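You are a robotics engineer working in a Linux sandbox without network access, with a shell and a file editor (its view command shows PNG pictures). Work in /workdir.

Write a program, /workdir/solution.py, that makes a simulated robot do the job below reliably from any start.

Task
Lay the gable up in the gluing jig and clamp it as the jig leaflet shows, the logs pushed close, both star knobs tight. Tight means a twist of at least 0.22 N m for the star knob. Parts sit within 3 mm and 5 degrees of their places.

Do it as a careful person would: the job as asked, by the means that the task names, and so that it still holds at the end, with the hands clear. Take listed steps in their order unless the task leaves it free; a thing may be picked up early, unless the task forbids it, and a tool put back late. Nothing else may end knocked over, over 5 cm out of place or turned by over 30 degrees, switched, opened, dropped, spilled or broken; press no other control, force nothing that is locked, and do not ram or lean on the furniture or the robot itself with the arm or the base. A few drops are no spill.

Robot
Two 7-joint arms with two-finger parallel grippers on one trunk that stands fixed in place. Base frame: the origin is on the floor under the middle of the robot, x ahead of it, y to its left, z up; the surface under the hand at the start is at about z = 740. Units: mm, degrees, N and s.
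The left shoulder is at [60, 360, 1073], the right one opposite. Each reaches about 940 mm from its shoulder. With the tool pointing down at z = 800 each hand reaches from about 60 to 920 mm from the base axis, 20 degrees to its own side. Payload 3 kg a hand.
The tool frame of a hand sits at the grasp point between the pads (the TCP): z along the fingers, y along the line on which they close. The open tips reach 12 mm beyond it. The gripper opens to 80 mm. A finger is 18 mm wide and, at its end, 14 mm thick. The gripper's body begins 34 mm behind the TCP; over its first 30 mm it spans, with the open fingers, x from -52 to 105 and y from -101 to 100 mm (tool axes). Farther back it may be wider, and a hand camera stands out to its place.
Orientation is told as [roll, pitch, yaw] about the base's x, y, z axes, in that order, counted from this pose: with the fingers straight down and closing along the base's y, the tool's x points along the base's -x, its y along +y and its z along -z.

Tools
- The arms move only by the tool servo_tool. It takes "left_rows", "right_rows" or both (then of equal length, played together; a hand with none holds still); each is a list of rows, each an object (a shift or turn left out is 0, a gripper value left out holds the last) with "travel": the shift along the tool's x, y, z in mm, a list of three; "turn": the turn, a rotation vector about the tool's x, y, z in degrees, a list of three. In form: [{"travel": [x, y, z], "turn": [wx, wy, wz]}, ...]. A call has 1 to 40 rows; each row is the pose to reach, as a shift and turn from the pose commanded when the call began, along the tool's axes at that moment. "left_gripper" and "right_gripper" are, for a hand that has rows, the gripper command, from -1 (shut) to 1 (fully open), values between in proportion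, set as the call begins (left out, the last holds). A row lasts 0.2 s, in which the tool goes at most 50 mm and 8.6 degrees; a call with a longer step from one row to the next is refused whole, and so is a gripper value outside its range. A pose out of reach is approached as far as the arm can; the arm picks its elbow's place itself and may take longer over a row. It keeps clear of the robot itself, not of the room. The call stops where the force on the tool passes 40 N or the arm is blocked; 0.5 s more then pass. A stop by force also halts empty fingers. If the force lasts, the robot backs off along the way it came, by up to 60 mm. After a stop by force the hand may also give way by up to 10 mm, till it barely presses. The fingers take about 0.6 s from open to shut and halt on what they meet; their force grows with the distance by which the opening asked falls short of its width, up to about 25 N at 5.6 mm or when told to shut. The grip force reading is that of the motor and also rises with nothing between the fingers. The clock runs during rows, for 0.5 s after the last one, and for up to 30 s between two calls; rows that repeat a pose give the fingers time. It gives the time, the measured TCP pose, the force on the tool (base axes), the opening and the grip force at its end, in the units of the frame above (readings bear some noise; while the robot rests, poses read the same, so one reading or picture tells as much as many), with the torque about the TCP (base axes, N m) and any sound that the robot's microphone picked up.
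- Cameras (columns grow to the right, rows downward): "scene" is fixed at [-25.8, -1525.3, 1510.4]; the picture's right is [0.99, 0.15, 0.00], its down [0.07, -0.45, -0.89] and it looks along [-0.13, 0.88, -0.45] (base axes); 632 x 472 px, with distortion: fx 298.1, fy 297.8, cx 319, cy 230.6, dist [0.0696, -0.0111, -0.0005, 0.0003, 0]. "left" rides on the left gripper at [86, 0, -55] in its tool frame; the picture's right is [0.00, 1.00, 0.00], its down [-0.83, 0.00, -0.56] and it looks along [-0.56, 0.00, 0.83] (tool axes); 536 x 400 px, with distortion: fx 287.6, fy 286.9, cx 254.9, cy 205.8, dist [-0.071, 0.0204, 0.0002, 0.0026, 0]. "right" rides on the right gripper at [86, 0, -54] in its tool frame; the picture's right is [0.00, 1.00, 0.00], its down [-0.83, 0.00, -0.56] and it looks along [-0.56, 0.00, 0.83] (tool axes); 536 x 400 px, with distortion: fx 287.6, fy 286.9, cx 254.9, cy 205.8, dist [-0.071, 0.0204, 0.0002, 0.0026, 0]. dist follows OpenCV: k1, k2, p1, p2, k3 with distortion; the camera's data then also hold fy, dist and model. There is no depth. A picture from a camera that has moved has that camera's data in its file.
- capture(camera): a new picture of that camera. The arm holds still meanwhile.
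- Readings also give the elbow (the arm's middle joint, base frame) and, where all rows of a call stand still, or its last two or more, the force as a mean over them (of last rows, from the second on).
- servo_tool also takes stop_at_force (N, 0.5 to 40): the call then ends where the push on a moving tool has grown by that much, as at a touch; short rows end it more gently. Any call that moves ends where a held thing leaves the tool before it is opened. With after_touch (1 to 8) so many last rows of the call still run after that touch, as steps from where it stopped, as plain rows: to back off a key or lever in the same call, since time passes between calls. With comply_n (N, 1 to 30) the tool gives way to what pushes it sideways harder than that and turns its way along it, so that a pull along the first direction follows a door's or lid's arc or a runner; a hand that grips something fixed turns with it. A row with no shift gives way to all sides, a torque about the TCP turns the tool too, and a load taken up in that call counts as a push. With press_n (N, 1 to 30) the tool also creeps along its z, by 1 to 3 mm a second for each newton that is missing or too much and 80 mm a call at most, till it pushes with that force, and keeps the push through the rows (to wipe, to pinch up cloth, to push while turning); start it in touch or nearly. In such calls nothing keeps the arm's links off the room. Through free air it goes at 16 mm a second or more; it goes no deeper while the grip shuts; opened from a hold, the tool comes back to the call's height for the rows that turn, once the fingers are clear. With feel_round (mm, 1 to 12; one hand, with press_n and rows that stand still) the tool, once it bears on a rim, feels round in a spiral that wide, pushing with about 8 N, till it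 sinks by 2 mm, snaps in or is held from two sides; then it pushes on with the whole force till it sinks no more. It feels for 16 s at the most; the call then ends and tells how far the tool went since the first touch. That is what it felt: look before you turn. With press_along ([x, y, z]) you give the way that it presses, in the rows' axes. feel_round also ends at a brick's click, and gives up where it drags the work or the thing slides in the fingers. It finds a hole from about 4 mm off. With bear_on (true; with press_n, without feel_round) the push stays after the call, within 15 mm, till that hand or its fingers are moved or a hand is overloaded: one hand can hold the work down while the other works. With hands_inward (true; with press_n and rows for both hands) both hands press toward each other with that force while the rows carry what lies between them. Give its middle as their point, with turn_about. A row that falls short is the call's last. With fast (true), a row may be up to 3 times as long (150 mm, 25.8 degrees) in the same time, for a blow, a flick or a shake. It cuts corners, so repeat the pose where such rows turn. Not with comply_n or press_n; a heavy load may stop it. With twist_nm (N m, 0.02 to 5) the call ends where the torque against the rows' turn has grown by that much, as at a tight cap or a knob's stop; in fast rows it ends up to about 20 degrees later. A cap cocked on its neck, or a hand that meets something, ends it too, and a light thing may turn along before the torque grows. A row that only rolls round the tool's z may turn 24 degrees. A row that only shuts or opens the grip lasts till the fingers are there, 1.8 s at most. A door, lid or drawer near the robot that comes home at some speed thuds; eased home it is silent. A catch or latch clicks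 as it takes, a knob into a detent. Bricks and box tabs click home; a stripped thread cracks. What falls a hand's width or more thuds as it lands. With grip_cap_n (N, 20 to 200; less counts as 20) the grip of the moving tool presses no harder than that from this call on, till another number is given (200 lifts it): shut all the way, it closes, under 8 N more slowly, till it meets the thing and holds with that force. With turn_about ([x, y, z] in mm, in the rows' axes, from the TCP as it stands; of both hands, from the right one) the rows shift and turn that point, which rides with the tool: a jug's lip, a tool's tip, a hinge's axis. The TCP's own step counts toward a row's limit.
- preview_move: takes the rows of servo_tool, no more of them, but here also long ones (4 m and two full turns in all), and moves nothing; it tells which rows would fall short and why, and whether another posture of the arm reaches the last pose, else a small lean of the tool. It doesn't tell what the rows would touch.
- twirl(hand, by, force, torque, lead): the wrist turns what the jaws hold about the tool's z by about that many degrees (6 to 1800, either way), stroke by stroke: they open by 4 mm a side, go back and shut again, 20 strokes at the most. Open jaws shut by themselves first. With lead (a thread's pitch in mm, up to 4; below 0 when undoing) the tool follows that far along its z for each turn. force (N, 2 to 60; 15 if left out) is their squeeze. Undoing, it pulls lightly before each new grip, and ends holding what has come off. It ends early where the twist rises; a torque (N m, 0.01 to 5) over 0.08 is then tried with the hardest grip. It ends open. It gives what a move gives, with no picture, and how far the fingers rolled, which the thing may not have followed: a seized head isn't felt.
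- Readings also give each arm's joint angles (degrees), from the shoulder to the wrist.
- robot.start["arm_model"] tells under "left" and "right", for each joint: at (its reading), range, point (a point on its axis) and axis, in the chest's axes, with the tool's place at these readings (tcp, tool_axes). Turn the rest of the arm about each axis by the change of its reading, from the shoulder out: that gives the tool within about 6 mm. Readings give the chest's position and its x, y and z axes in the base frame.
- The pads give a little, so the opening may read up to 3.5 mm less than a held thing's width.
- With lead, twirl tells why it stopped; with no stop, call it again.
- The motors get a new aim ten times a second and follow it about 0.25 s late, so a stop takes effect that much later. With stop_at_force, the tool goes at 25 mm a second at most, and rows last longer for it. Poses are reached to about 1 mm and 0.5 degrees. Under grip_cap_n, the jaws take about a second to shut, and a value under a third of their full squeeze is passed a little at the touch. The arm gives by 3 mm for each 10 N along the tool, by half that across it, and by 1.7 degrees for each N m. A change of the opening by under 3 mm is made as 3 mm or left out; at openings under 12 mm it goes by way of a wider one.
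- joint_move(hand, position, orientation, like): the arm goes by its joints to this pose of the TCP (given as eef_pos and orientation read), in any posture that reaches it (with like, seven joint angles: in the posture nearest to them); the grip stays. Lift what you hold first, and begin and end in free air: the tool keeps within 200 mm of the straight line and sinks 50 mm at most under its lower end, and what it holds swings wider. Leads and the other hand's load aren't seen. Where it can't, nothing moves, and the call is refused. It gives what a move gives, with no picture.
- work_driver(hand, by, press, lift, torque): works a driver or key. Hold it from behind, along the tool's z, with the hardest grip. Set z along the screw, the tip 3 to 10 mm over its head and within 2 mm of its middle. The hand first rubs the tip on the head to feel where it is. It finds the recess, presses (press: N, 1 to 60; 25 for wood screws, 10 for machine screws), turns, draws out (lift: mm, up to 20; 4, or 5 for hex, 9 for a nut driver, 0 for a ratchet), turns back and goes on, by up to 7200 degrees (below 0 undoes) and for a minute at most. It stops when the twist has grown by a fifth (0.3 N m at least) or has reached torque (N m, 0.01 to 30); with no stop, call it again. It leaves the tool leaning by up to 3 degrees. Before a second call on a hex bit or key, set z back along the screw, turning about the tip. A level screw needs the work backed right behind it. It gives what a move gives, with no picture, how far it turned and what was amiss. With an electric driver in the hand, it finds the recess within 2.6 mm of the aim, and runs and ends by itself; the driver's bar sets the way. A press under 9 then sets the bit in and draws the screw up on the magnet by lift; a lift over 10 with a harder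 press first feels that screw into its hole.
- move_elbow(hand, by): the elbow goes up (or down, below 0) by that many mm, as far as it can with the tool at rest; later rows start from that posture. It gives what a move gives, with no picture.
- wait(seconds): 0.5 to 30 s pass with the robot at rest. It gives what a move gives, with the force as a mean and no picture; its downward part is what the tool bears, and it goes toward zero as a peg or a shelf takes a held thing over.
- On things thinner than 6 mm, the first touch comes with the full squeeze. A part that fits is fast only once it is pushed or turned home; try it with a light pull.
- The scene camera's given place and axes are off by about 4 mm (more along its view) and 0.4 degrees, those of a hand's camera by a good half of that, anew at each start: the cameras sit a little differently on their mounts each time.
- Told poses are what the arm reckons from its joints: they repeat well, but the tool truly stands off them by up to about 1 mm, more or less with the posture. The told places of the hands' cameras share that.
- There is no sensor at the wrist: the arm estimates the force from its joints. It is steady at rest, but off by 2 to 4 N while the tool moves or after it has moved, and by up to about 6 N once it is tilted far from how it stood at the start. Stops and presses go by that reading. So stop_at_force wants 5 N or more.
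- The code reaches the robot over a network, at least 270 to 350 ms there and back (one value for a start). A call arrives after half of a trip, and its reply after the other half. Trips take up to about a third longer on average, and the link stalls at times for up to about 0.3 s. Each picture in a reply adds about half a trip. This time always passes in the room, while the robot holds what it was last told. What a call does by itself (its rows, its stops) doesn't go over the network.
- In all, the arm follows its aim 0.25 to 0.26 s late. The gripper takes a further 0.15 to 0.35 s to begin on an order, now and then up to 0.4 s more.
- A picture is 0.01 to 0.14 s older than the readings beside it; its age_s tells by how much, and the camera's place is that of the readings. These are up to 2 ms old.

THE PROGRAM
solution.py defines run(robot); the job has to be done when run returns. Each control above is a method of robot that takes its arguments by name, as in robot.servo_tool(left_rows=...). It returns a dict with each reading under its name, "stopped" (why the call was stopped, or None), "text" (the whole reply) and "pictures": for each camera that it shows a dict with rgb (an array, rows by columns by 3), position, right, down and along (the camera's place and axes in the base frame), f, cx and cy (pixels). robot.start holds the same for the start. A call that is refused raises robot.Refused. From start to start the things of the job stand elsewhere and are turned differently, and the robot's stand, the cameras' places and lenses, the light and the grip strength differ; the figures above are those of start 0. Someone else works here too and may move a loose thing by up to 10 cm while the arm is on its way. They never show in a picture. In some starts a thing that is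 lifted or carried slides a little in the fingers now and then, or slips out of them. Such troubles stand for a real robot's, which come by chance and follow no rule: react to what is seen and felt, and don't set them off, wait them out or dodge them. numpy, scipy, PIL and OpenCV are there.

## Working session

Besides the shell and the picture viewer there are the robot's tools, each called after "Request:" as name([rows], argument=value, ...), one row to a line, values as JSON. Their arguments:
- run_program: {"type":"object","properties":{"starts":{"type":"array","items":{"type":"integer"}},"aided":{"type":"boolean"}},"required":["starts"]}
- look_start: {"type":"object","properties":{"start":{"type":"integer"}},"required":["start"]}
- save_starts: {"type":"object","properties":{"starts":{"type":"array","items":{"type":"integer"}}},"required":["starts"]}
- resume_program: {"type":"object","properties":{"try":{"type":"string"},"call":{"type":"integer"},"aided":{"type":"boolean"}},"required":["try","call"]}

Start 0 reads:
t: 0.0
left_eef_pos: [594.9, 298.7, 1004.0]
left_orientation: [0.0, 0.1, 0.1]
left_contact_force: [0.0, 0.0, 0.0]
left_moment: [0.0, 0.0, 0.0]
left_gripper_width: 80.1
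left_gripper_force: 0.0
left_joint angles: [5.1, 2.9, 1.4, 125.4, -0.1, 51.8, 6.7]
left_elbow: [158.0, 349.1, 1384.0]
right_eef_pos: [596.2, -152.5, 1023.2]
right_orientation: [0.0, 0.0, 0.0]
right_contact_force: [0.0, 0.0, 0.0]
right_moment: [0.0, 0.0, 0.0]
right_gripper_width: 80.1
right_gripper_force: 0.1
right_joint angles: [15.9, 7.3, 5.4, 116.6, -0.8, 56.1, 21.7]
right_elbow: [175.1, -318.9, 1376.0]
chest position: [-0.0, 0.3, 1072.9]
chest axes: [[1.0, 0.0004, 0.0], [-0.0004, 1.0, 0.0], [0.0, 0.0, 1.0]]
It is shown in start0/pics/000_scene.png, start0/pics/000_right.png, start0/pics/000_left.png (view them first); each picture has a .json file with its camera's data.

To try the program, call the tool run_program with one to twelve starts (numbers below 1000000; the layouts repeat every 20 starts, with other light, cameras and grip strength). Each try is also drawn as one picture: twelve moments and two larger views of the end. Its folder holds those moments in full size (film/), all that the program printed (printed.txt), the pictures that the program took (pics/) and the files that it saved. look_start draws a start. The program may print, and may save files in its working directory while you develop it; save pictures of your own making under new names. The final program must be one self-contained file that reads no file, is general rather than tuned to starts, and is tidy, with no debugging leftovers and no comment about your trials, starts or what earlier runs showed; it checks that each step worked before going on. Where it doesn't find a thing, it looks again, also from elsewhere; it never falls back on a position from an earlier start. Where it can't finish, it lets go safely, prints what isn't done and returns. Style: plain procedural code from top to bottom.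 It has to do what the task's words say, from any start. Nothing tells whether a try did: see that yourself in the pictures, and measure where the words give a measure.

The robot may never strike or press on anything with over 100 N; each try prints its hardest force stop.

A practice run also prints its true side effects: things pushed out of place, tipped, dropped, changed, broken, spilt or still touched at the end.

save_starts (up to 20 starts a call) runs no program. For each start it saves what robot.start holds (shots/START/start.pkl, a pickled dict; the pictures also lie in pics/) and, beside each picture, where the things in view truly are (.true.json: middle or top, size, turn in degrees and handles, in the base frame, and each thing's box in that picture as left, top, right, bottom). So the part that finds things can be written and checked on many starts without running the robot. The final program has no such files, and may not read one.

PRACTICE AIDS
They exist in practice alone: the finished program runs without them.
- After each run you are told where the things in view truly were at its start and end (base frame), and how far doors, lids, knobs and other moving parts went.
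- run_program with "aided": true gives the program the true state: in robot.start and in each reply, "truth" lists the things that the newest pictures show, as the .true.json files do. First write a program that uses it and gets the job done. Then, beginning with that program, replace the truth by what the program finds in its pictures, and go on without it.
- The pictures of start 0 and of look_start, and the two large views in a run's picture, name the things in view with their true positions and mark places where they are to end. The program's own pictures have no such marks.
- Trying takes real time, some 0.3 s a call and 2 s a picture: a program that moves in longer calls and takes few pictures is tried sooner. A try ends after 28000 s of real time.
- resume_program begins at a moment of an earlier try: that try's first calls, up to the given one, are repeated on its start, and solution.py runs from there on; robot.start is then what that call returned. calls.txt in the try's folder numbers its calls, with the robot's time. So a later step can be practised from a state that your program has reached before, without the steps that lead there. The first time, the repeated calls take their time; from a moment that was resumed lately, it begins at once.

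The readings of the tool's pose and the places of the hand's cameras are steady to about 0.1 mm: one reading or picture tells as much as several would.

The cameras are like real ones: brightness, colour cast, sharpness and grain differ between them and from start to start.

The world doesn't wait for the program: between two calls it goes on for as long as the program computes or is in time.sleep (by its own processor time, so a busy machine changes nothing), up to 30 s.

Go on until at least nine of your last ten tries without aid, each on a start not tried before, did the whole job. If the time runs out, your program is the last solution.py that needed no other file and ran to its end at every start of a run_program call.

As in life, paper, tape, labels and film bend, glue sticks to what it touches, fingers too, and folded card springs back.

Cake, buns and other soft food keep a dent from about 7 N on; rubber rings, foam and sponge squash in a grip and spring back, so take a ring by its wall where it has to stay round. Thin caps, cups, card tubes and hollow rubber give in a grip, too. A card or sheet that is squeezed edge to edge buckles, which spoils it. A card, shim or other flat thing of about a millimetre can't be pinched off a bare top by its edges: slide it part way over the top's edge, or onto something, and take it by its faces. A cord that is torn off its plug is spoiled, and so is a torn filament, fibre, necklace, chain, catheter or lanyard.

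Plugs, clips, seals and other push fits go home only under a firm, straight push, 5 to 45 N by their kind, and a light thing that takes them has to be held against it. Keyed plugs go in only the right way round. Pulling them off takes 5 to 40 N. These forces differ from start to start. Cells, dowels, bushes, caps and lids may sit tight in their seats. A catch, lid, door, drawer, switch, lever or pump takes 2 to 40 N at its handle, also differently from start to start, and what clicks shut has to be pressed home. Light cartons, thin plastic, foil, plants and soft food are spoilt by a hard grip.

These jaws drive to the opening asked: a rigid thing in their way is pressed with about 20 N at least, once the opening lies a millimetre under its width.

```bash
cd /workdir; ls -laR . | head -50; cat start0/pics/*.json; nproc; free -g; python3 -c "import cv2, scipy, numpy; print(cv2.__version__, scipy.__version__, numpy.__version__)"
```

```text
.:
total 16
drwxr-xr-x  4 agent agent 4096 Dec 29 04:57 .
drwxr-xr-x 22 root  root  4096 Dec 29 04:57 ..
drwxr-xr-x  2 agent agent 4096 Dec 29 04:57 pics
drwxr-xr-x  3 agent agent 4096 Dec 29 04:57 start0

./pics:
total 8
drwxr-xr-x 2 agent agent 4096 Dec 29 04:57 .
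drwxr-xr-x 4 agent agent 4096 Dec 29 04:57 ..

./start0:
total 12
drwxr-xr-x 3 agent agent 4096 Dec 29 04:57 .
drwxr-xr-x 4 agent agent 4096 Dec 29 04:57 ..
drwxr-xr-x 2 agent agent 4096 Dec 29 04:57 pics

./start0/pics:
total 952
drwxr-xr-x 2 agent agent   4096 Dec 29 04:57 .
drwxr-xr-x 3 agent agent   4096 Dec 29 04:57 ..
-rw-r--r-- 1 agent agent    269 Jan  1  1970 000_left.json
-rw-r--r-- 1 agent agent 265477 Jan  1  1970 000_left.png
-rw-r--r-- 1 agent agent    268 Jan  1  1970 000_right.json
-rw-r--r-- 1 agent agent 271593 Jan  1  1970 000_right.png
-rw-r--r-- 1 agent agent    276 Jan  1  1970 000_scene.json
-rw-r--r-- 1 agent agent 412891 Jan  1  1970 000_scene.png
{"position": [509.3, 298.9, 1059.6], "right": [-0.0027, 1.0, 0.0011], "down": [0.8279, 0.0016, 0.5608], "along": [0.5608, 0.0024, -0.828], "f": 287.6, "cx": 254.9, "cy": 205.8, "fy": 286.9, "dist": [-0.071, 0.0204, 0.0002, 0.0026, 0], "model": "radial", "age_s": 0.045}{"position": [510.2, -152.4, 1077.9], "right": [-0.002, 1.0, 0.0007], "down": [0.827, 0.0013, 0.5621], "along": [0.5621, 0.0017, -0.827], "f": 287.6, "cx": 254.9, "cy": 205.8, "fy": 286.9, "dist": [-0.071, 0.0204, 0.0002, 0.0026, 0], "model": "radial", "age_s": 0.029}{"position": [-25.8, -1525.3, 1510.4], "right": [0.9891, 0.1472, 0.0], "down": [0.0667, -0.4483, -0.8914], "along": [-0.1313, 0.8817, -0.4533], "f": 298.1, "cx": 319.0, "cy": 230.6, "fy": 297.8, "dist": [0.0696, -0.0111, -0.0005, 0.0003, 0], "model": "radial", "age_s": 0.056}2
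               total        used        free      shared  buff/cache   available
Mem:               3           0           3           0           0           3
Swap:              0           0           0
4.12.0 1.16.1 2.3.5
```

View /workdir/start0/pics/000_scene.png

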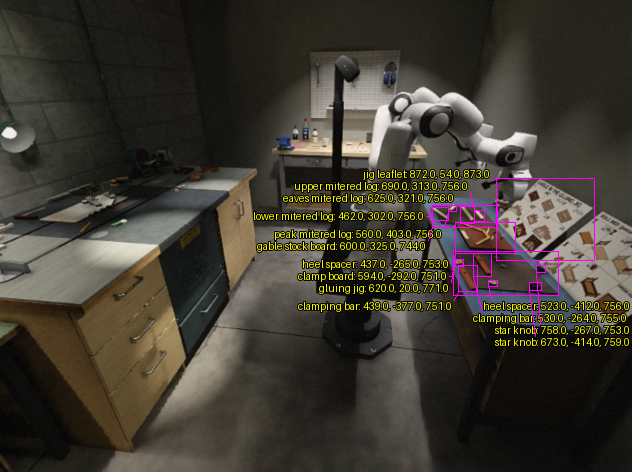

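View /workdir/start0/pics/000_right.png

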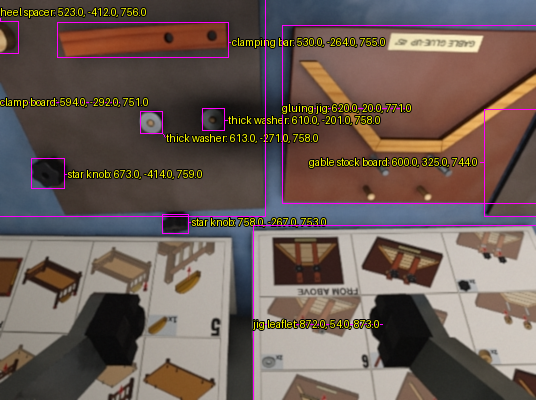

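View /workdir/start0/pics/000_left.png

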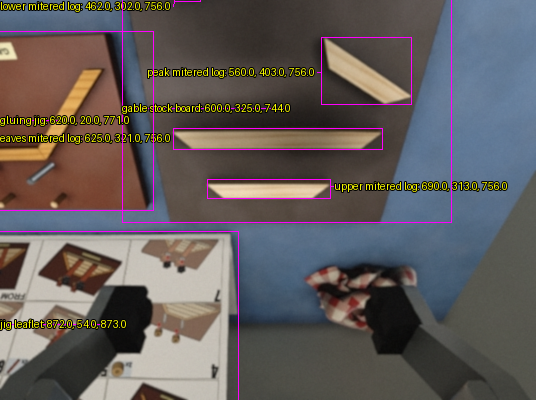

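Request:
save_starts(starts=[0,1,2,3,4,5,6,7,8,9,10,11,12,13,14,15,16,17,18,19])

```text
shots/0: start.pkl, pics/000_scene.true.json, pics/000_right.true.json, pics/000_left.true.json
shots/1: start.pkl, pics/000_scene.true.json, pics/000_right.true.json, pics/000_left.true.json
shots/2: start.pkl, pics/000_scene.true.json, pics/000_right.true.json, pics/000_left.true.json
shots/3: start.pkl, pics/000_scene.true.json, pics/000_right.true.json, pics/000_left.true.json
shots/4: start.pkl, pics/000_scene.true.json, pics/000_right.true.json, pics/000_left.true.json
shots/5: start.pkl, pics/000_scene.true.json, pics/000_right.true.json, pics/000_left.true.json
shots/6: start.pkl, pics/000_scene.true.json, pics/000_right.true.json, pics/000_left.true.json
shots/7: start.pkl, pics/000_scene.true.json, pics/000_right.true.json, pics/000_left.true.json
shots/8: start.pkl, pics/000_scene.true.json, pics/000_right.true.json, pics/000_left.true.json
shots/9: start.pkl, pics/000_scene.true.json, pics/000_right.true.json, pics/000_left.true.json
shots/10: start.pkl, pics/000_scene.true.json, pics/000_right.true.json, pics/000_left.true.json
shots/11: start.pkl, pics/000_scene.true.json, pics/000_right.true.json, pics/000_left.true.json
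shots/12: start.pkl, pics/000_scene.true.json, pics/000_right.true.json, pics/000_left.true.json
shots/13: start.pkl, pics/000_scene.true.json, pics/000_right.true.json, pics/000_left.true.json
shots/14: start.pkl, pics/000_scene.true.json, pics/000_right.true.json, pics/000_left.true.json
shots/15: start.pkl, pics/000_scene.true.json, pics/000_right.true.json, pics/000_left.true.json
shots/16: start.pkl, pics/000_scene.true.json, pics/000_right.true.json, pics/000_left.true.json
shots/17: start.pkl, pics/000_scene.true.json, pics/000_right.true.json, pics/000_left.true.json
shots/18: start.pkl, pics/000_scene.true.json, pics/000_right.true.json, pics/000_left.true.json
shots/19: start.pkl, pics/000_scene.true.json, pics/000_right.true.json, pics/000_left.true.json
```

Request:
look_start(start=1)

```text
t: 0.0
left_eef_pos: [498.7, 224.1, 1092.6]
left_orientation: [0.0, 0.0, 0.0]
left_contact_force: [0.0, 0.0, 0.0]
left_moment: [0.0, 0.0, 0.0]
left_gripper_width: 80.1
left_gripper_force: 0.1
left_joint angles: [8.6, -16.3, 8.0, 133.0, 2.5, 63.2, 15.2]
left_elbow: [47.9, 350.1, 1399.1]
right_eef_pos: [646.5, -196.2, 1019.9]
right_orientation: [0.1, 0.0, -0.1]
right_contact_force: [0.0, 0.0, 0.0]
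right_moment: [0.0, 0.0, 0.0]
right_gripper_width: 80.1
right_gripper_force: 0.1
right_joint angles: [11.5, 13.2, 4.3, 109.1, -1.1, 57.8, 16.4]
right_elbow: [207.7, -323.1, 1361.9]
chest position: [0.0, 0.0, 1072.9]
chest axes: [[1.0, 0.0004, 0.0], [-0.0004, 1.0, 0.0], [0.0, 0.0, 1.0]]
pictures: runs/002_start1/pics/000_scene.png, runs/002_start1/pics/000_right.png, runs/002_start1/pics/000_left.png
```

```bash
cd /workdir; ls -R shots/0; cat shots/0/pics/*.true.json; python3 -c "
import pickle
s=pickle.load(open('shots/0/start.pkl','rb'))
for k,v in s.items():
    if k=='pictures':
        for c,p in v.items(): print(c,{a:(b if a!='rgb' else b.shape) for a,b in p.items()})
    else: print(k,repr(v))
"
```

```text
shots/0:
pics
start.pkl

shots/0/pics:
000_left.json
000_left.png
000_left.true.json
000_right.json
000_right.png
000_right.true.json
000_scene.json
000_scene.png
000_scene.true.json
{"time_s": 0.0, "things": [{"name": "eaves mitered log", "centre": [625.0, 321.0, 756.0], "size": [226.0, 20.0, 14.0], "yaw": -90.0, "tilt": 0, "foot_top_z": [749.0, 763.0], "box": [173, 128, 382, 149]}, {"name": "lower mitered log", "centre": [462.0, 302.0, 756.0], "size": [187.0, 20.0, 14.0], "yaw": -70.0, "tilt": 0, "foot_top_z": [749.0, 763.0], "box": [174, -6, 200, 1]}, {"name": "upper mitered log", "centre": [690.0, 313.0, 756.0], "size": [148.0, 20.0, 14.0], "yaw": -90.0, "tilt": 0, "foot_top_z": [749.0, 763.0], "box": [207, 179, 330, 198]}, {"name": "peak mitered log", "centre": [560.0, 403.0, 756.0], "size": [109.0, 20.0, 14.0], "yaw": -118.0, "tilt": 0, "foot_top_z": [749.0, 763.0], "box": [321, 37, 411, 104]}, {"name": "heel spacer", "centre": [523.0, -412.0, 756.0], "size": [26.0, 26.0, 14.0], "yaw": -54.0, "tilt": 0, "foot_top_z": [749.0, 763.0]}, {"name": "clamping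 bar", "centre": [439.0, -377.0, 751.0], "size": [164.0, 22.0, 12.0], "yaw": 92.0, "tilt": 30, "foot_top_z": [740.0, 762.0]}, {"name": "thick washer", "centre": [610.0, -201.0, 758.0], "size": [24.0, 24.0, 3.0], "yaw": -88.0, "tilt": 0, "foot_top_z": [757.0, 760.0]}, {"name": "heel spacer", "centre": [437.0, -265.0, 753.0], "size": [26.0, 26.0, 14.0], "yaw": 2.0, "tilt": 35, "foot_top_z": [740.0, 767.0]}, {"name": "clamping bar", "centre": [530.0, -264.0, 755.0], "size": [164.0, 22.0, 12.0], "yaw": 91.0, "tilt": 0, "foot_top_z": [749.0, 761.0]}, {"name": "thick washer", "centre": [613.0, -271.0, 758.0], "size": [24.0, 24.0, 3.0], "yaw": -88.0, "tilt": 0, "foot_top_z": [757.0, 760.0]}, {"name": "star knob", "centre": [758.0, -267.0, 753.0], "size": [36.0, 36.0, 21.0], "yaw": 166.0, "tilt": 39, "foot_top_z": [730.0, 777.0]}, {"name": "star knob", "centre": [673.0, -414.0, 759.0], "size": [36.0, 36.0, 21.0], "yaw": 39.0, "tilt": 0, "foot_top_z": [749.0, 770.0]}, {"name": "gable stock board", "centre": [600.0, 325.0, 744.0], "size": [290.0, 300.0, 9.0], "yaw": -90.0, "tilt": 0, "foot_top_z": [740.0, 749.0], "box": [122, -4, 451, 222]}, {"name": "clamp board", "centre": [594.0, -292.0, 751.0], "size": [290.0, 300.0, 22.0], "yaw": -88.0, "tilt": 0, "foot_top_z": [740.0, 762.0]}, {"name": "gluing jig", "centre": [620.0, 20.0, 771.0], "size": [276.0, 200.0, 62.0], "yaw": -90.0, "tilt": 0, "foot_top_z": [740.0, 802.0], "box": [-26, 31, 153, 210]}, {"name": "jig leaflet", "centre": [872.0, 54.0, 873.0], "size": [420.0, 193.0, 265.0], "yaw": -89.0, "tilt": 0, "foot_top_z": [740.0, 1005.0], "box": [-26, 231, 238, 419]}]}{"time_s": 0.0, "things": [{"name": "eaves mitered log", "centre": [625.0, 321.0, 756.0], "size": [226.0, 20.0, 14.0], "yaw": -90.0, "tilt": 0, "foot_top_z": [749.0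, 763.0]}, {"name": "lower mitered log", "centre": [462.0, 302.0, 756.0], "size": [187.0, 20.0, 14.0], "yaw": -70.0, "tilt": 0, "foot_top_z": [749.0, 763.0]}, {"name": "upper mitered log", "centre": [690.0, 313.0, 756.0], "size": [148.0, 20.0, 14.0], "yaw": -90.0, "tilt": 0, "foot_top_z": [749.0, 763.0]}, {"name": "peak mitered log", "centre": [560.0, 403.0, 756.0], "size": [109.0, 20.0, 14.0], "yaw": -118.0, "tilt": 0, "foot_top_z": [749.0, 763.0]}, {"name": "heel spacer", "centre": [523.0, -412.0, 756.0], "size": [26.0, 26.0, 14.0], "yaw": -54.0, "tilt": 0, "foot_top_z": [749.0, 763.0], "box": [-23, 21, 18, 53]}, {"name": "clamping bar", "centre": [439.0, -377.0, 751.0], "size": [164.0, 22.0, 12.0], "yaw": 92.0, "tilt": 30, "foot_top_z": [740.0, 762.0]}, {"name": "thick washer", "centre": [610.0, -201.0, 758.0], "size": [24.0, 24.0, 3.0], "yaw": -88.0, "tilt": 0, "foot_top_z": [757.0, 760.0], "box": [202, 108, 224, 130]}, {"name": "heel spacer", "centre": [437.0, -265.0, 753.0], "size": [26.0, 26.0, 14.0], "yaw": 2.0, "tilt": 35, "foot_top_z": [740.0, 767.0]}, {"name": "clamping bar", "centre": [530.0, -264.0, 755.0], "size": [164.0, 22.0, 12.0], "yaw": 91.0, "tilt": 0, "foot_top_z": [749.0, 761.0], "box": [57, 22, 228, 57]}, {"name": "thick washer", "centre": [613.0, -271.0, 758.0], "size": [24.0, 24.0, 3.0], "yaw": -88.0, "tilt": 0, "foot_top_z": [757.0, 760.0], "box": [140, 111, 162, 133]}, {"name": "star knob", "centre": [758.0, -267.0, 753.0], "size": [36.0, 36.0, 21.0], "yaw": 166.0, "tilt": 39, "foot_top_z": [730.0, 777.0], "box": [162, 214, 188, 233]}, {"name": "star knob", "centre": [673.0, -414.0, 759.0], "size": [36.0, 36.0, 21.0], "yaw": 39.0, "tilt": 0, "foot_top_z": [749.0, 770.0], "box": [31, 158, 64, 188]}, {"name": "gable stock board", "centre": [600.0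, 325.0, 744.0], "size": [290.0, 300.0, 9.0], "yaw": -90.0, "tilt": 0, "foot_top_z": [740.0, 749.0], "box": [484, 109, 541, 216]}, {"name": "clamp board", "centre": [594.0, -292.0, 751.0], "size": [290.0, 300.0, 22.0], "yaw": -88.0, "tilt": 0, "foot_top_z": [740.0, 762.0], "box": [-26, -7, 265, 216]}, {"name": "gluing jig", "centre": [620.0, 20.0, 771.0], "size": [276.0, 200.0, 62.0], "yaw": -90.0, "tilt": 0, "foot_top_z": [740.0, 802.0], "box": [282, 25, 541, 203]}, {"name": "jig leaflet", "centre": [872.0, 54.0, 873.0], "size": [420.0, 193.0, 265.0], "yaw": -89.0, "tilt": 0, "foot_top_z": [740.0, 1005.0], "box": [253, 225, 541, 419]}]}{"time_s": 0.0, "things": [{"name": "eaves mitered log", "centre": [625.0, 321.0, 756.0], "size": [226.0, 20.0, 14.0], "yaw": -90.0, "tilt": 0, "foot_top_z": [749.0, 763.0], "box": [460, 206, 474, 223]}, {"name": "lower mitered log", "centre": [462.0, 302.0, 756.0], "size": [187.0, 20.0, 14.0], "yaw": -70.0, "tilt": 0, "foot_top_z": [749.0, 763.0], "box": [430, 207, 448, 220]}, {"name": "upper mitered log", "centre": [690.0, 313.0, 756.0], "size": [148.0, 20.0, 14.0], "yaw": -90.0, "tilt": 0, "foot_top_z": [749.0, 763.0], "box": [474, 210, 484, 221]}, {"name": "peak mitered log", "centre": [560.0, 403.0, 756.0], "size": [109.0, 20.0, 14.0], "yaw": -118.0, "tilt": 0, "foot_top_z": [749.0, 763.0], "box": [448, 205, 456, 211]}, {"name": "heel spacer", "centre": [523.0, -412.0, 756.0], "size": [26.0, 26.0, 14.0], "yaw": -54.0, "tilt": 0, "foot_top_z": [749.0, 763.0], "box": [488, 280, 497, 286]}, {"name": "clamping bar", "centre": [439.0, -377.0, 751.0], "size": [164.0, 22.0, 12.0], "yaw": 92.0, "tilt": 30, "foot_top_z": [740.0, 762.0], "box": [458, 265, 477, 291]}, {"name": "thick washer", "centre": [610.0, -201.0, 758.0], "size": [24.0, 24.0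, 3.0], "yaw": -88.0, "tilt": 0, "foot_top_z": [757.0, 760.0]}, {"name": "heel spacer", "centre": [437.0, -265.0, 753.0], "size": [26.0, 26.0, 14.0], "yaw": 2.0, "tilt": 35, "foot_top_z": [740.0, 767.0], "box": [455, 259, 463, 266]}, {"name": "clamping bar", "centre": [530.0, -264.0, 755.0], "size": [164.0, 22.0, 12.0], "yaw": 91.0, "tilt": 0, "foot_top_z": [749.0, 761.0], "box": [473, 253, 491, 276]}, {"name": "thick washer", "centre": [613.0, -271.0, 758.0], "size": [24.0, 24.0, 3.0], "yaw": -88.0, "tilt": 0, "foot_top_z": [757.0, 760.0]}, {"name": "star knob", "centre": [758.0, -267.0, 753.0], "size": [36.0, 36.0, 21.0], "yaw": 166.0, "tilt": 39, "foot_top_z": [730.0, 777.0], "box": [536, 265, 545, 272]}, {"name": "star knob", "centre": [673.0, -414.0, 759.0], "size": [36.0, 36.0, 21.0], "yaw": 39.0, "tilt": 0, "foot_top_z": [749.0, 770.0], "box": [529, 282, 541, 290]}, {"name": "gable stock board", "centre": [600.0, 325.0, 744.0], "size": [290.0, 300.0, 9.0], "yaw": -90.0, "tilt": 0, "foot_top_z": [740.0, 749.0], "box": [432, 205, 497, 227]}, {"name": "clamp board", "centre": [594.0, -292.0, 751.0], "size": [290.0, 300.0, 22.0], "yaw": -88.0, "tilt": 0, "foot_top_z": [740.0, 762.0], "box": [453, 251, 558, 295]}, {"name": "gluing jig", "centre": [620.0, 20.0, 771.0], "size": [276.0, 200.0, 62.0], "yaw": -90.0, "tilt": 0, "foot_top_z": [740.0, 802.0], "box": [455, 222, 515, 253]}, {"name": "jig leaflet", "centre": [872.0, 54.0, 873.0], "size": [420.0, 193.0, 265.0], "yaw": -89.0, "tilt": 0, "foot_top_z": [740.0, 1005.0], "box": [496, 178, 594, 260]}]}stopped None
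text 't: 0.0\nleft_eef_pos: [594.9, 298.7, 1004.0]\nleft_orientation: [0.0, 0.1, 0.1]\nleft_contact_force: [0.0, 0.0, 0.0]\nleft_moment: [0.0, 0.0, 0.0]\nleft_gripper_width: 80.1\nleft_gripper_force: 0.0\nleft_joint angles: [5.1, 2.9, 1.4, 125.4, -0.1, 51.8, 6.7]\nleft_elbow: [158.0, 349.1, 1384.0]\nright_eef_pos: [596.2, -152.5, 1023.2]\nright_orientation: [0.0, 0.0, 0.0]\nright_contact_force: [0.0, 0.0, 0.0]\nright_moment: [0.0, 0.0, 0.0]\nright_gripper_width: 80.1\nright_gripper_force: 0.1\nright_joint angles: [15.9, 7.3, 5.4, 116.6, -0.8, 56.1, 21.7]\nright_elbow: [175.1, -318.9, 1376.0]\nchest position: [-0.0, 0.3, 1072.9]\nchest axes: [[1.0, 0.0004, 0.0], [-0.0004, 1.0, 0.0], [0.0, 0.0, 1.0]]'
t 0.0
left_eef_pos [594.9, 298.7, 1004.0]
left_orientation [0.0, 0.1, 0.1]
left_contact_force [0.0, 0.0, 0.0]
left_moment [0.0, 0.0, 0.0]
left_gripper_width 80.1
left_gripper_force 0.0
left_joint angles [5.1, 2.9, 1.4, 125.4, -0.1, 51.8, 6.7]
left_elbow [158.0, 349.1, 1384.0]
right_eef_pos [596.2, -152.5, 1023.2]
right_orientation [0.0, 0.0, 0.0]
right_contact_force [0.0, 0.0, 0.0]
right_moment [0.0, 0.0, 0.0]
right_gripper_width 80.1
right_gripper_force 0.1
right_joint angles [15.9, 7.3, 5.4, 116.6, -0.8, 56.1, 21.7]
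right_elbow [175.1, -318.9, 1376.0]
chest position [-0.0, 0.3, 1072.9]
chest axes [[1.0, 0.0004, 0.0], [-0.0004, 1.0, 0.0], [0.0, 0.0, 1.0]]
scene {'position': array([  -25.8, -1525.3,  1510.4]), 'right': array([0.9891, 0.1472, 0.    ]), 'down': array([ 0.0667, -0.4483, -0.8914]), 'along': array([-0.1313,  0.8817, -0.4533]), 'f': 298.1, 'cx': 319.0, 'cy': 230.6, 'fy': 297.8, 'dist': array([ 0.0696, -0.0111, -0.0005,  0.0003,  0.    ]), 'model': 'radial', 'age_s': 0.056, 'rgb': (472, 632, 3)}
right {'position': array([ 510.2, -152.4, 1077.9]), 'right': array([-2.e-03,  1.e+00,  7.e-04]), 'down': array([0.827 , 0.0013, 0.5621]), 'along': array([ 0.5621,  0.0017, -0.827 ]), 'f': 287.6, 'cx': 254.9, 'cy': 205.8, 'fy': 286.9, 'dist': array([-0.071 ,  0.0204,  0.0002,  0.0026,  0.    ]), 'model': 'radial', 'age_s': 0.029, 'rgb': (400, 536, 3)}
left {'position': array([ 509.3,  298.9, 1059.6]), 'right': array([-0.0027,  1.    ,  0.0011]), 'down': array([0.8279, 0.0016, 0.5608]), 'along': array([ 0.5608,  0.0024, -0.828 ]), 'f': 287.6, 'cx': 254.9, 'cy': 205.8, 'fy': 286.9, 'dist': array([-0.071 ,  0.0204,  0.0002,  0.0026,  0.    ]), 'model': 'radial', 'age_s': 0.045, 'rgb': (400, 536, 3)}
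arm_model {'left': {'at': [5.15, 2.89, 1.42, 125.4, -0.11, 51.8, 6.7], 'range': [[-164.0, 164.0], [-99.0, 99.0], [-164.0, 164.0], [6.0, 174.0], [-164.0, 164.0], [-33.0, 179.0], [-209.0, 119.0]], 'point': [[60.0, 360.0, 0.0], [60.0, 360.0, 0.0], [75.9, 358.6, 315.6], [157.7, 349.1, 311.4], [507.9, 308.6, 138.2], [507.9, 308.6, 138.2], [595.2, 298.5, 31.1]], 'axis': [[0.0, 0.0, -1.0], [0.0898, 0.996, 0.0], [-0.0502, 0.0045, -0.9987], [0.1144, 0.9934, -0.0013], [-0.7796, 0.0905, 0.6196], [0.1155, 0.9933, 0.0002], [0.0015, -0.0004, 1.0]], 'slides': [False, False, False, False, False, False, False], 'tcp': [595.0, 298.5, -68.9], 'tool_axes': [[-1.0, -0.0011, 0.0015], [-0.0011, 1.0, 0.0004], [-0.0015, 0.0004, -1.0]]}, 'right': {'at': [15.89, 7.34, 5.42, 116.61, -0.82, 56.07, 21.72], 'range': [[-164.0, 164.0], [-99.0, 99.0], [-164.0, 164.0], [6.0, 174.0], [-164.0, 164.0], [-33.0, 179.0], [-209.0, 119.0]], 'point': [[60.0, -360.0, 0.0], [60.0, -360.0, 0.0], [98.8, -348.9, 313.4], [175.0, -319.1, 302.9], [514.2, -185.2, 157.1], [514.2, -185.2, 157.1], [596.0, -152.6, 50.2]], 'axis': [[0.0, 0.0, 1.0], [-0.2738, 0.9618, 0.0], [0.1228, 0.035, 0.9918], [-0.3627, 0.9318, 0.0121], [0.7709, 0.3073, -0.5579], [-0.3702, 0.929, 0.0001], [0.0002, 0.0002, -1.0]], 'slides': [False, False, False, False, False, False, False], 'tcp': [596.0, -152.6, -49.8], 'tool_axes': [[-1.0, -0.0002, -0.0002], [-0.0002, 1.0, 0.0002], [0.0002, 0.0002, -1.0]]}}
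```

View /workdir/runs/002_start1/pics/000_right.png

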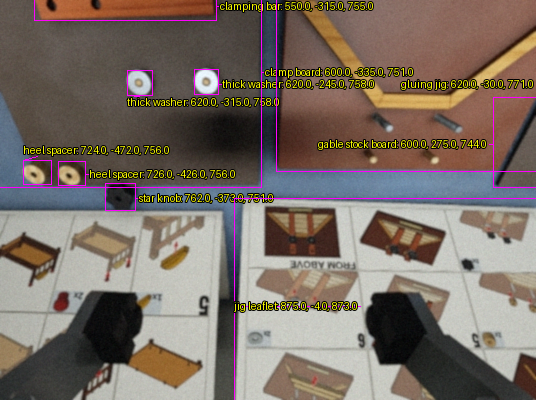

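View /workdir/runs/002_start1/pics/000_left.png

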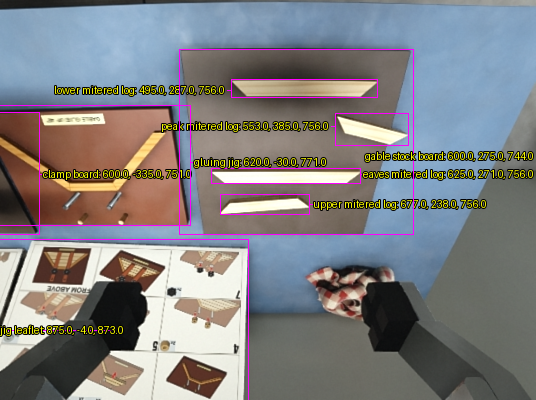

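```bash
cd /workdir; python3 -c "
import json
for s in range(20):
    t=json.load(open(f'shots/{s}/pics/000_scene.true.json'))
    print('--',s)
    for th in t['things']:
        print('  ',th['name'].ljust(20),th['centre'],th['size'],th['yaw'],th['tilt'],th['foot_top_z'],{k:v for k,v in th.items() if k not in ('name','centre','size','yaw','tilt','foot_top_z','box')} or '')
" > truth_all.txt; head -120 truth_all.txt; grep -v ' 0 \[' truth_all.txt
```

```text
-- 0
   eaves mitered log    [625.0, 321.0, 756.0] [226.0, 20.0, 14.0] -90.0 0 [749.0, 763.0] 
   lower mitered log    [462.0, 302.0, 756.0] [187.0, 20.0, 14.0] -70.0 0 [749.0, 763.0] 
   upper mitered log    [690.0, 313.0, 756.0] [148.0, 20.0, 14.0] -90.0 0 [749.0, 763.0] 
   peak mitered log     [560.0, 403.0, 756.0] [109.0, 20.0, 14.0] -118.0 0 [749.0, 763.0] 
   heel spacer          [523.0, -412.0, 756.0] [26.0, 26.0, 14.0] -54.0 0 [749.0, 763.0] 
   clamping bar         [439.0, -377.0, 751.0] [164.0, 22.0, 12.0] 92.0 30 [740.0, 762.0] 
   thick washer         [610.0, -201.0, 758.0] [24.0, 24.0, 3.0] -88.0 0 [757.0, 760.0] 
   heel spacer          [437.0, -265.0, 753.0] [26.0, 26.0, 14.0] 2.0 35 [740.0, 767.0] 
   clamping bar         [530.0, -264.0, 755.0] [164.0, 22.0, 12.0] 91.0 0 [749.0, 761.0] 
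   thick washer         [613.0, -271.0, 758.0] [24.0, 24.0, 3.0] -88.0 0 [757.0, 760.0] 
   star knob            [758.0, -267.0, 753.0] [36.0, 36.0, 21.0] 166.0 39 [730.0, 777.0] 
   star knob            [673.0, -414.0, 759.0] [36.0, 36.0, 21.0] 39.0 0 [749.0, 770.0] 
   gable stock board    [600.0, 325.0, 744.0] [290.0, 300.0, 9.0] -90.0 0 [740.0, 749.0] 
   clamp board          [594.0, -292.0, 751.0] [290.0, 300.0, 22.0] -88.0 0 [740.0, 762.0] 
   gluing jig           [620.0, 20.0, 771.0] [276.0, 200.0, 62.0] -90.0 0 [740.0, 802.0] 
   jig leaflet          [872.0, 54.0, 873.0] [420.0, 193.0, 265.0] -89.0 0 [740.0, 1005.0] 
-- 1
   eaves mitered log    [625.0, 271.0, 756.0] [226.0, 20.0, 14.0] -90.0 0 [749.0, 763.0] 
   lower mitered log    [495.0, 287.0, 756.0] [187.0, 20.0, 14.0] -90.0 0 [749.0, 763.0] 
   upper mitered log    [677.0, 238.0, 756.0] [148.0, 20.0, 14.0] 95.0 0 [749.0, 763.0] 
   peak mitered log     [553.0, 385.0, 756.0] [109.0, 20.0, 14.0] -103.0 0 [749.0, 763.0] 
   heel spacer          [726.0, -426.0, 756.0] [26.0, 26.0, 14.0] 158.0 0 [749.0, 763.0] 
   clamping bar         [480.0, -421.0, 755.0] [164.0, 22.0, 12.0] 89.0 0 [749.0, 761.0] 
   thick washer         [620.0, -245.0, 758.0] [24.0, 24.0, 3.0] -90.0 0 [757.0, 760.0] 
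   heel spacer          [724.0, -472.0, 756.0] [26.0, 26.0, 14.0] -155.0 0 [749.0, 763.0] 
   clamping bar         [550.0, -315.0, 755.0] [164.0, 22.0, 12.0] -90.0 0 [749.0, 761.0] 
   thick washer         [620.0, -315.0, 758.0] [24.0, 24.0, 3.0] -90.0 0 [757.0, 760.0] 
   star knob            [527.0, -474.0, 759.0] [36.0, 36.0, 21.0] -92.0 0 [749.0, 770.0] 
   star knob            [762.0, -373.0, 751.0] [36.0, 36.0, 21.0] -83.0 3 [739.0, 762.0] 
   clamp board          [600.0, -335.0, 751.0] [290.0, 300.0, 22.0] -90.0 0 [740.0, 762.0] 
   gluing jig           [620.0, -30.0, 771.0] [276.0, 200.0, 62.0] -90.0 0 [740.0, 802.0] 
   jig leaflet          [875.0, -4.0, 873.0] [420.0, 193.0, 265.0] -92.0 0 [740.0, 1005.0] 
   gable stock board    [600.0, 275.0, 744.0] [290.0, 300.0, 9.0] -90.0 0 [740.0, 749.0] 
-- 2
   eaves mitered log    [525.0, 371.0, 756.0] [226.0, 20.0, 14.0] -90.0 0 [749.0, 763.0] 
   lower mitered log    [380.0, 452.0, 756.0] [187.0, 20.0, 14.0] 92.0 0 [749.0, 763.0] 
   upper mitered log    [590.0, 363.0, 756.0] [148.0, 20.0, 14.0] -90.0 0 [749.0, 763.0] 
   peak mitered log     [461.0, 397.0, 756.0] [109.0, 20.0, 14.0] 113.0 0 [749.0, 763.0] 
   clamping bar         [356.0, -298.0, 755.0] [164.0, 22.0, 12.0] -103.0 0 [749.0, 761.0] 
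   heel spacer          [568.0, -329.0, 756.0] [26.0, 26.0, 14.0] -38.0 0 [749.0, 763.0] 
   clamping bar         [450.0, -215.0, 755.0] [164.0, 22.0, 12.0] -90.0 0 [749.0, 761.0] 
   star knob            [631.0, -195.0, 759.0] [36.0, 36.0, 21.0] -45.0 0 [749.0, 770.0] 
   star knob            [365.0, -158.0, 759.0] [36.0, 36.0, 21.0] 166.0 0 [749.0, 770.0] 
   gable stock board    [500.0, 375.0, 744.0] [290.0, 300.0, 9.0] -90.0 0 [740.0, 749.0] 
   gluing jig           [520.0, 70.0, 771.0] [276.0, 200.0, 62.0] -90.0 0 [740.0, 802.0] 
   bed leaflet          [789.0, -350.0, 873.0] [420.0, 193.0, 265.0] -90.0 0 [740.0, 1005.0] 
   jig leaflet          [780.0, 202.0, 873.0] [420.0, 193.0, 265.0] -91.0 0 [740.0, 1005.0] 
   clamp board          [500.0, -235.0, 751.0] [290.0, 300.0, 22.0] -90.0 0 [740.0, 762.0] 
-- 3
   eaves mitered log    [649.0, 256.0, 756.0] [226.0, 20.0, 14.0] -90.0 0 [749.0, 763.0] 
   lower mitered log    [510.0, 228.0, 756.0] [187.0, 20.0, 14.0] 106.0 0 [749.0, 763.0] 
   upper mitered log    [713.0, 272.0, 756.0] [148.0, 20.0, 14.0] -89.0 0 [749.0, 763.0] 
   peak mitered log     [582.0, 285.0, 756.0] [109.0, 20.0, 14.0] -89.0 0 [749.0, 763.0] 
   heel spacer          [541.0, -447.0, 756.0] [26.0, 26.0, 14.0] 147.0 0 [749.0, 763.0] 
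   clamping bar         [540.0, -315.0, 755.0] [164.0, 22.0, 12.0] -90.0 0 [749.0, 761.0] 
   thick washer         [670.0, -245.0, 758.0] [24.0, 24.0, 3.0] -90.0 0 [757.0, 760.0] 
   heel spacer          [652.0, -493.0, 747.0] [26.0, 26.0, 14.0] -110.0 0 [740.0, 754.0] 
   clamping bar         [600.0, -315.0, 755.0] [164.0, 22.0, 12.0] -90.0 0 [749.0, 761.0] 
   thick washer         [670.0, -315.0, 758.0] [24.0, 24.0, 3.0] -90.0 0 [757.0, 760.0] 
   star knob            [763.0, -309.0, 759.0] [36.0, 36.0, 21.0] 72.0 0 [749.0, 770.0] 
   star knob            [816.0, -426.0, 753.0] [36.0, 36.0, 21.0] 115.0 39 [730.0, 777.0] 
   clamp board          [650.0, -335.0, 751.0] [290.0, 300.0, 22.0] -90.0 0 [740.0, 762.0] 
   gluing jig           [670.0, -30.0, 771.0] [276.0, 200.0, 62.0] -90.0 0 [740.0, 802.0] 
   gable stock board    [622.0, 282.0, 744.0] [290.0, 300.0, 9.0] -89.0 0 [740.0, 749.0] 
-- 4
   eaves mitered log    [625.0, 421.0, 756.0] [226.0, 20.0, 14.0] -90.0 0 [749.0, 763.0] 
   lower mitered log    [434.0, 364.0, 752.0] [187.0, 20.0, 14.0] 100.0 14 [739.0, 766.0] 
   upper mitered log    [690.0, 413.0, 756.0] [148.0, 20.0, 14.0] -90.0 0 [749.0, 763.0] 
   peak mitered log     [531.0, 474.0, 756.0] [109.0, 20.0, 14.0] 86.0 0 [749.0, 763.0] 
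   heel spacer          [641.0, -261.0, 756.0] [26.0, 26.0, 14.0] 81.0 0 [749.0, 763.0] 
   clamping bar         [454.0, -239.0, 753.0] [164.0, 22.0, 12.0] -71.0 11 [740.0, 766.0] 
   thick washer         [634.0, -97.0, 758.0] [24.0, 24.0, 3.0] -90.0 0 [757.0, 760.0] 
   heel spacer          [702.0, -314.0, 756.0] [26.0, 26.0, 14.0] -154.0 0 [749.0, 763.0] 
   clamping bar         [570.0, -247.0, 755.0] [164.0, 22.0, 12.0] -96.0 0 [749.0, 761.0] 
   thick washer         [634.0, -167.0, 758.0] [24.0, 24.0, 3.0] -90.0 0 [757.0, 760.0] 
   star knob            [754.0, -180.0, 759.0] [36.0, 36.0, 21.0] -97.0 0 [749.0, 770.0] 
   star knob            [712.0, -113.0, 759.0] [36.0, 36.0, 21.0] 144.0 0 [749.0, 770.0] 
   clamp board          [614.0, -187.0, 751.0] [290.0, 300.0, 22.0] -90.0 0 [740.0, 762.0] 
   gable stock board    [600.0, 425.0, 744.0] [290.0, 300.0, 9.0] -90.0 0 [740.0, 749.0] 
   gluing jig           [620.0, 120.0, 771.0] [276.0, 200.0, 62.0] -90.0 0 [740.0, 802.0] 
   bed leaflet          [889.0, -300.0, 873.0] [420.0, 193.0, 265.0] -90.0 0 [740.0, 1005.0] 
-- 5
   eaves mitered log    [475.0, 371.0, 756.0] [226.0, 20.0, 14.0] -90.0 0 [749.0, 763.0] 
   lower mitered log    [314.0, 327.0, 756.0] [187.0, 20.0, 14.0] 131.0 0 [749.0, 763.0] 
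   upper mitered log    [553.0, 314.0, 756.0] [148.0, 20.0, 14.0] 90.0 0 [749.0, 763.0] 
   peak mitered log     [322.0, 456.0, 756.0] [109.0, 20.0, 14.0] -178.0 0 [749.0, 763.0] 
   heel spacer          [519.0, -266.0, 756.0] [26.0, 26.0, 14.0] -52.0 0 [749.0, 763.0] 
   clamping bar         [304.0, -157.0, 755.0] [164.0, 22.0, 12.0] 117.0 0 [749.0, 761.0] 
   clamping bar         [400.0, -215.0, 755.0] [164.0, 22.0, 12.0] -90.0 0 [749.0, 761.0] 
   star knob            [592.0, -283.0, 759.0] [36.0, 36.0, 21.0] -70.0 0 [749.0, 770.0] 
   star knob            [516.0, -348.0, 759.0] [36.0, 36.0, 21.0] 1.0 0 [749.0, 770.0] 
   gable stock board    [450.0, 375.0, 744.0] [290.0, 300.0, 9.0] -90.0 0 [740.0, 749.0] 
   jig leaflet          [723.0, 129.0, 873.0] [420.0, 193.0, 265.0] -92.0 0 [740.0, 1005.0] 
   bed leaflet          [739.0, -350.0, 873.0] [420.0, 193.0, 265.0] -90.0 0 [740.0, 1005.0] 
   gluing jig           [470.0, 70.0, 771.0] [276.0, 200.0, 62.0] -90.0 0 [740.0, 802.0] 
   clamp board          [450.0, -235.0, 751.0] [290.0, 300.0, 22.0] -90.0 0 [740.0, 762.0] 
-- 0
   clamping bar         [439.0, -377.0, 751.0] [164.0, 22.0, 12.0] 92.0 30 [740.0, 762.0] 
   heel spacer          [437.0, -265.0, 753.0] [26.0, 26.0, 14.0] 2.0 35 [740.0, 767.0] 
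   star knob            [758.0, -267.0, 753.0] [36.0, 36.0, 21.0] 166.0 39 [730.0, 777.0] 
-- 1
   star knob            [762.0, -373.0, 751.0] [36.0, 36.0, 21.0] -83.0 3 [739.0, 762.0] 
-- 2
-- 3
   star knob            [816.0, -426.0, 753.0] [36.0, 36.0, 21.0] 115.0 39 [730.0, 777.0] 
-- 4
   lower mitered log    [434.0, 364.0, 752.0] [187.0, 20.0, 14.0] 100.0 14 [739.0, 766.0] 
   clamping bar         [454.0, -239.0, 753.0] [164.0, 22.0, 12.0] -71.0 11 [740.0, 766.0] 
-- 5Traceback (most recent call last):
  File "<string>", line 7, in <module>
    print('  ',th['name'].ljust(20),th['centre'],th['size'],th['yaw'],th['tilt'],th['foot_top_z'],{k:v for k,v in th.items() if k not in ('name','centre','size','yaw','tilt','foot_top_z','box')} or '')
                                                 ~~^^^^^^^^
KeyError: 'size'
```

```bash
cd /workdir; python3 -c "
import pickle, numpy as np, cv2
for part in range(4):
    rows=[]
    for s in range(part*5,part*5+5):
        d=pickle.load(open(f'shots/{s}/start.pkl','rb'))
        im=np.hstack([d['pictures'][c]['rgb'][::-1,::-1] for c in ('left','right')]).copy()
        cv2.putText(im,str(s),(5,20),0,0.8,(255,255,0),2)
        rows.append(im)
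    cv2.imwrite(f'pics/all{part}.png',np.vstack(rows)[:,:,::-1])
for s in range(20):
    d=pickle.load(open(f'shots/{s}/start.pkl','rb'))
    print(s,d['left_eef_pos'],d['right_eef_pos'],d['chest position'],[ (round(d['pictures'][c]['f']),round(d['pictures'][c]['cx']),round(d['pictures'][c]['cy']),d['pictures'][c]['rgb'].shape) for c in ('left','right')], d['pictures']['scene']['position'])
"
```

```text
0 [594.9, 298.7, 1004.0] [596.2, -152.5, 1023.2] [-0.0, 0.3, 1072.9] [(288, 255, 206, (400, 536, 3)), (288, 255, 206, (400, 536, 3))] [  -25.8 -1525.3  1510.4]
1 [498.7, 224.1, 1092.6] [646.5, -196.2, 1019.9] [0.0, 0.0, 1072.9] [(288, 255, 206, (400, 536, 3)), (288, 255, 206, (400, 536, 3))] [-1604.8 -1125.9  2171.4]
2 [474.2, 274.7, 989.4] [673.2, -121.2, 1048.1] [-0.0, 0.0, 1073.0] [(288, 255, 206, (400, 536, 3)), (288, 255, 206, (400, 536, 3))] [-1161.9  1158.5  2016.2]
3 [597.7, 231.7, 1084.4] [519.8, -188.3, 984.8] [0.3, -0.0, 1073.1] [(288, 255, 206, (400, 536, 3)), (288, 255, 206, (400, 536, 3))] [  -84.1 -1396.2  1965.9]
4 [478.0, 355.9, 1010.1] [598.8, -124.6, 1036.2] [-0.0, 0.1, 1072.9] [(288, 255, 206, (400, 536, 3)), (288, 255, 206, (400, 536, 3))] [ -203.2 -1327.5  1768.1]
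5 [546.5, 347.3, 1070.5] [631.7, -99.5, 1079.4] [-0.2, -0.0, 1072.9] [(288, 255, 206, (400, 536, 3)), (288, 255, 206, (400, 536, 3))] [-279.6 1267.  2064.5]
6 [482.3, 384.2, 1070.7] [409.3, -32.9, 1055.7] [-0.1, -0.2, 1073.0] [(288, 255, 206, (400, 536, 3)), (288, 255, 206, (400, 536, 3))] [-1252.4  1605.9  1216.8]
7 [509.1, 276.1, 1082.2] [559.0, -185.9, 1086.8] [-0.0, 0.1, 1073.0] [(288, 255, 206, (400, 536, 3)), (288, 255, 206, (400, 536, 3))] [ -204.8 -1764.8  1928. ]
8 [479.4, 221.5, 1085.4] [643.8, -234.4, 991.4] [-0.1, -0.1, 1073.0] [(288, 255, 206, (400, 536, 3)), (288, 255, 206, (400, 536, 3))] [-543.6 1696.8 1942.2]
9 [568.8, 326.1, 1039.5] [405.4, -63.8, 1066.7] [-0.2, 0.1, 1073.0] [(288, 255, 206, (400, 536, 3)), (288, 255, 206, (400, 536, 3))] [ -250.9 -1541.1  1380.2]
10 [495.5, 221.8, 1018.6] [618.0, -147.2, 1058.7] [-0.2, -0.1, 1073.0] [(288, 255, 206, (400, 536, 3)), (288, 255, 206, (400, 536, 3))] [ -353.6 -1426.3  1791.8]
11 [586.7, 153.9, 1085.4] [518.7, -196.8, 1031.2] [0.0, 0.0, 1073.0] [(288, 255, 206, (400, 536, 3)), (288, 255, 206, (400, 536, 3))] [ -103.7 -1481.5  1579.7]
12 [500.4, 293.1, 1024.5] [662.8, -178.3, 1049.9] [0.0, 0.1, 1072.9] [(288, 255, 206, (400, 536, 3)), (288, 255, 206, (400, 536, 3))] [-149.7 1678.  2132.2]
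13 [609.2, 185.5, 1060.9] [466.7, -272.1, 1085.5] [-0.1, 0.2, 1072.9] [(288, 255, 206, (400, 536, 3)), (288, 255, 206, (400, 536, 3))] [-328.8 1609.1 2201.3]
14 [550.4, 412.1, 1008.8] [620.4, -102.2, 1045.5] [-0.1, -0.2, 1073.0] [(288, 255, 206, (400, 536, 3)), (288, 255, 206, (400, 536, 3))] [-386.5 1507.7 1846. ]
15 [518.3, 160.1, 1050.7] [522.4, -267.1, 1016.2] [0.1, 0.1, 1073.0] [(288, 255, 206, (400, 536, 3)), (288, 255, 206, (400, 536, 3))] [-1100.3 -1582.4  1479.4]
16 [602.7, 297.3, 1020.8] [485.5, -178.6, 985.9] [0.2, 0.0, 1073.0] [(288, 255, 206, (400, 536, 3)), (288, 255, 206, (400, 536, 3))] [ -243.9 -1339.9  2015.7]
17 [573.8, 306.4, 1039.9] [590.9, -179.7, 1016.9] [-0.0, 0.1, 1072.9] [(288, 255, 206, (400, 536, 3)), (288, 255, 206, (400, 536, 3))] [ -121.9 -1767.1  1900.4]
18 [521.8, 259.0, 1065.8] [604.2, -163.1, 1002.2] [0.1, -0.0, 1073.0] [(288, 255, 206, (400, 536, 3)), (288, 255, 206, (400, 536, 3))] [-1052.7  -750.6  2249.7]
19 [511.9, 257.1, 1037.4] [507.5, -166.5, 1019.0] [0.1, -0.2, 1073.1] [(288, 255, 206, (400, 536, 3)), (288, 255, 206, (400, 536, 3))] [-175.4 1863.  1651.8]
```

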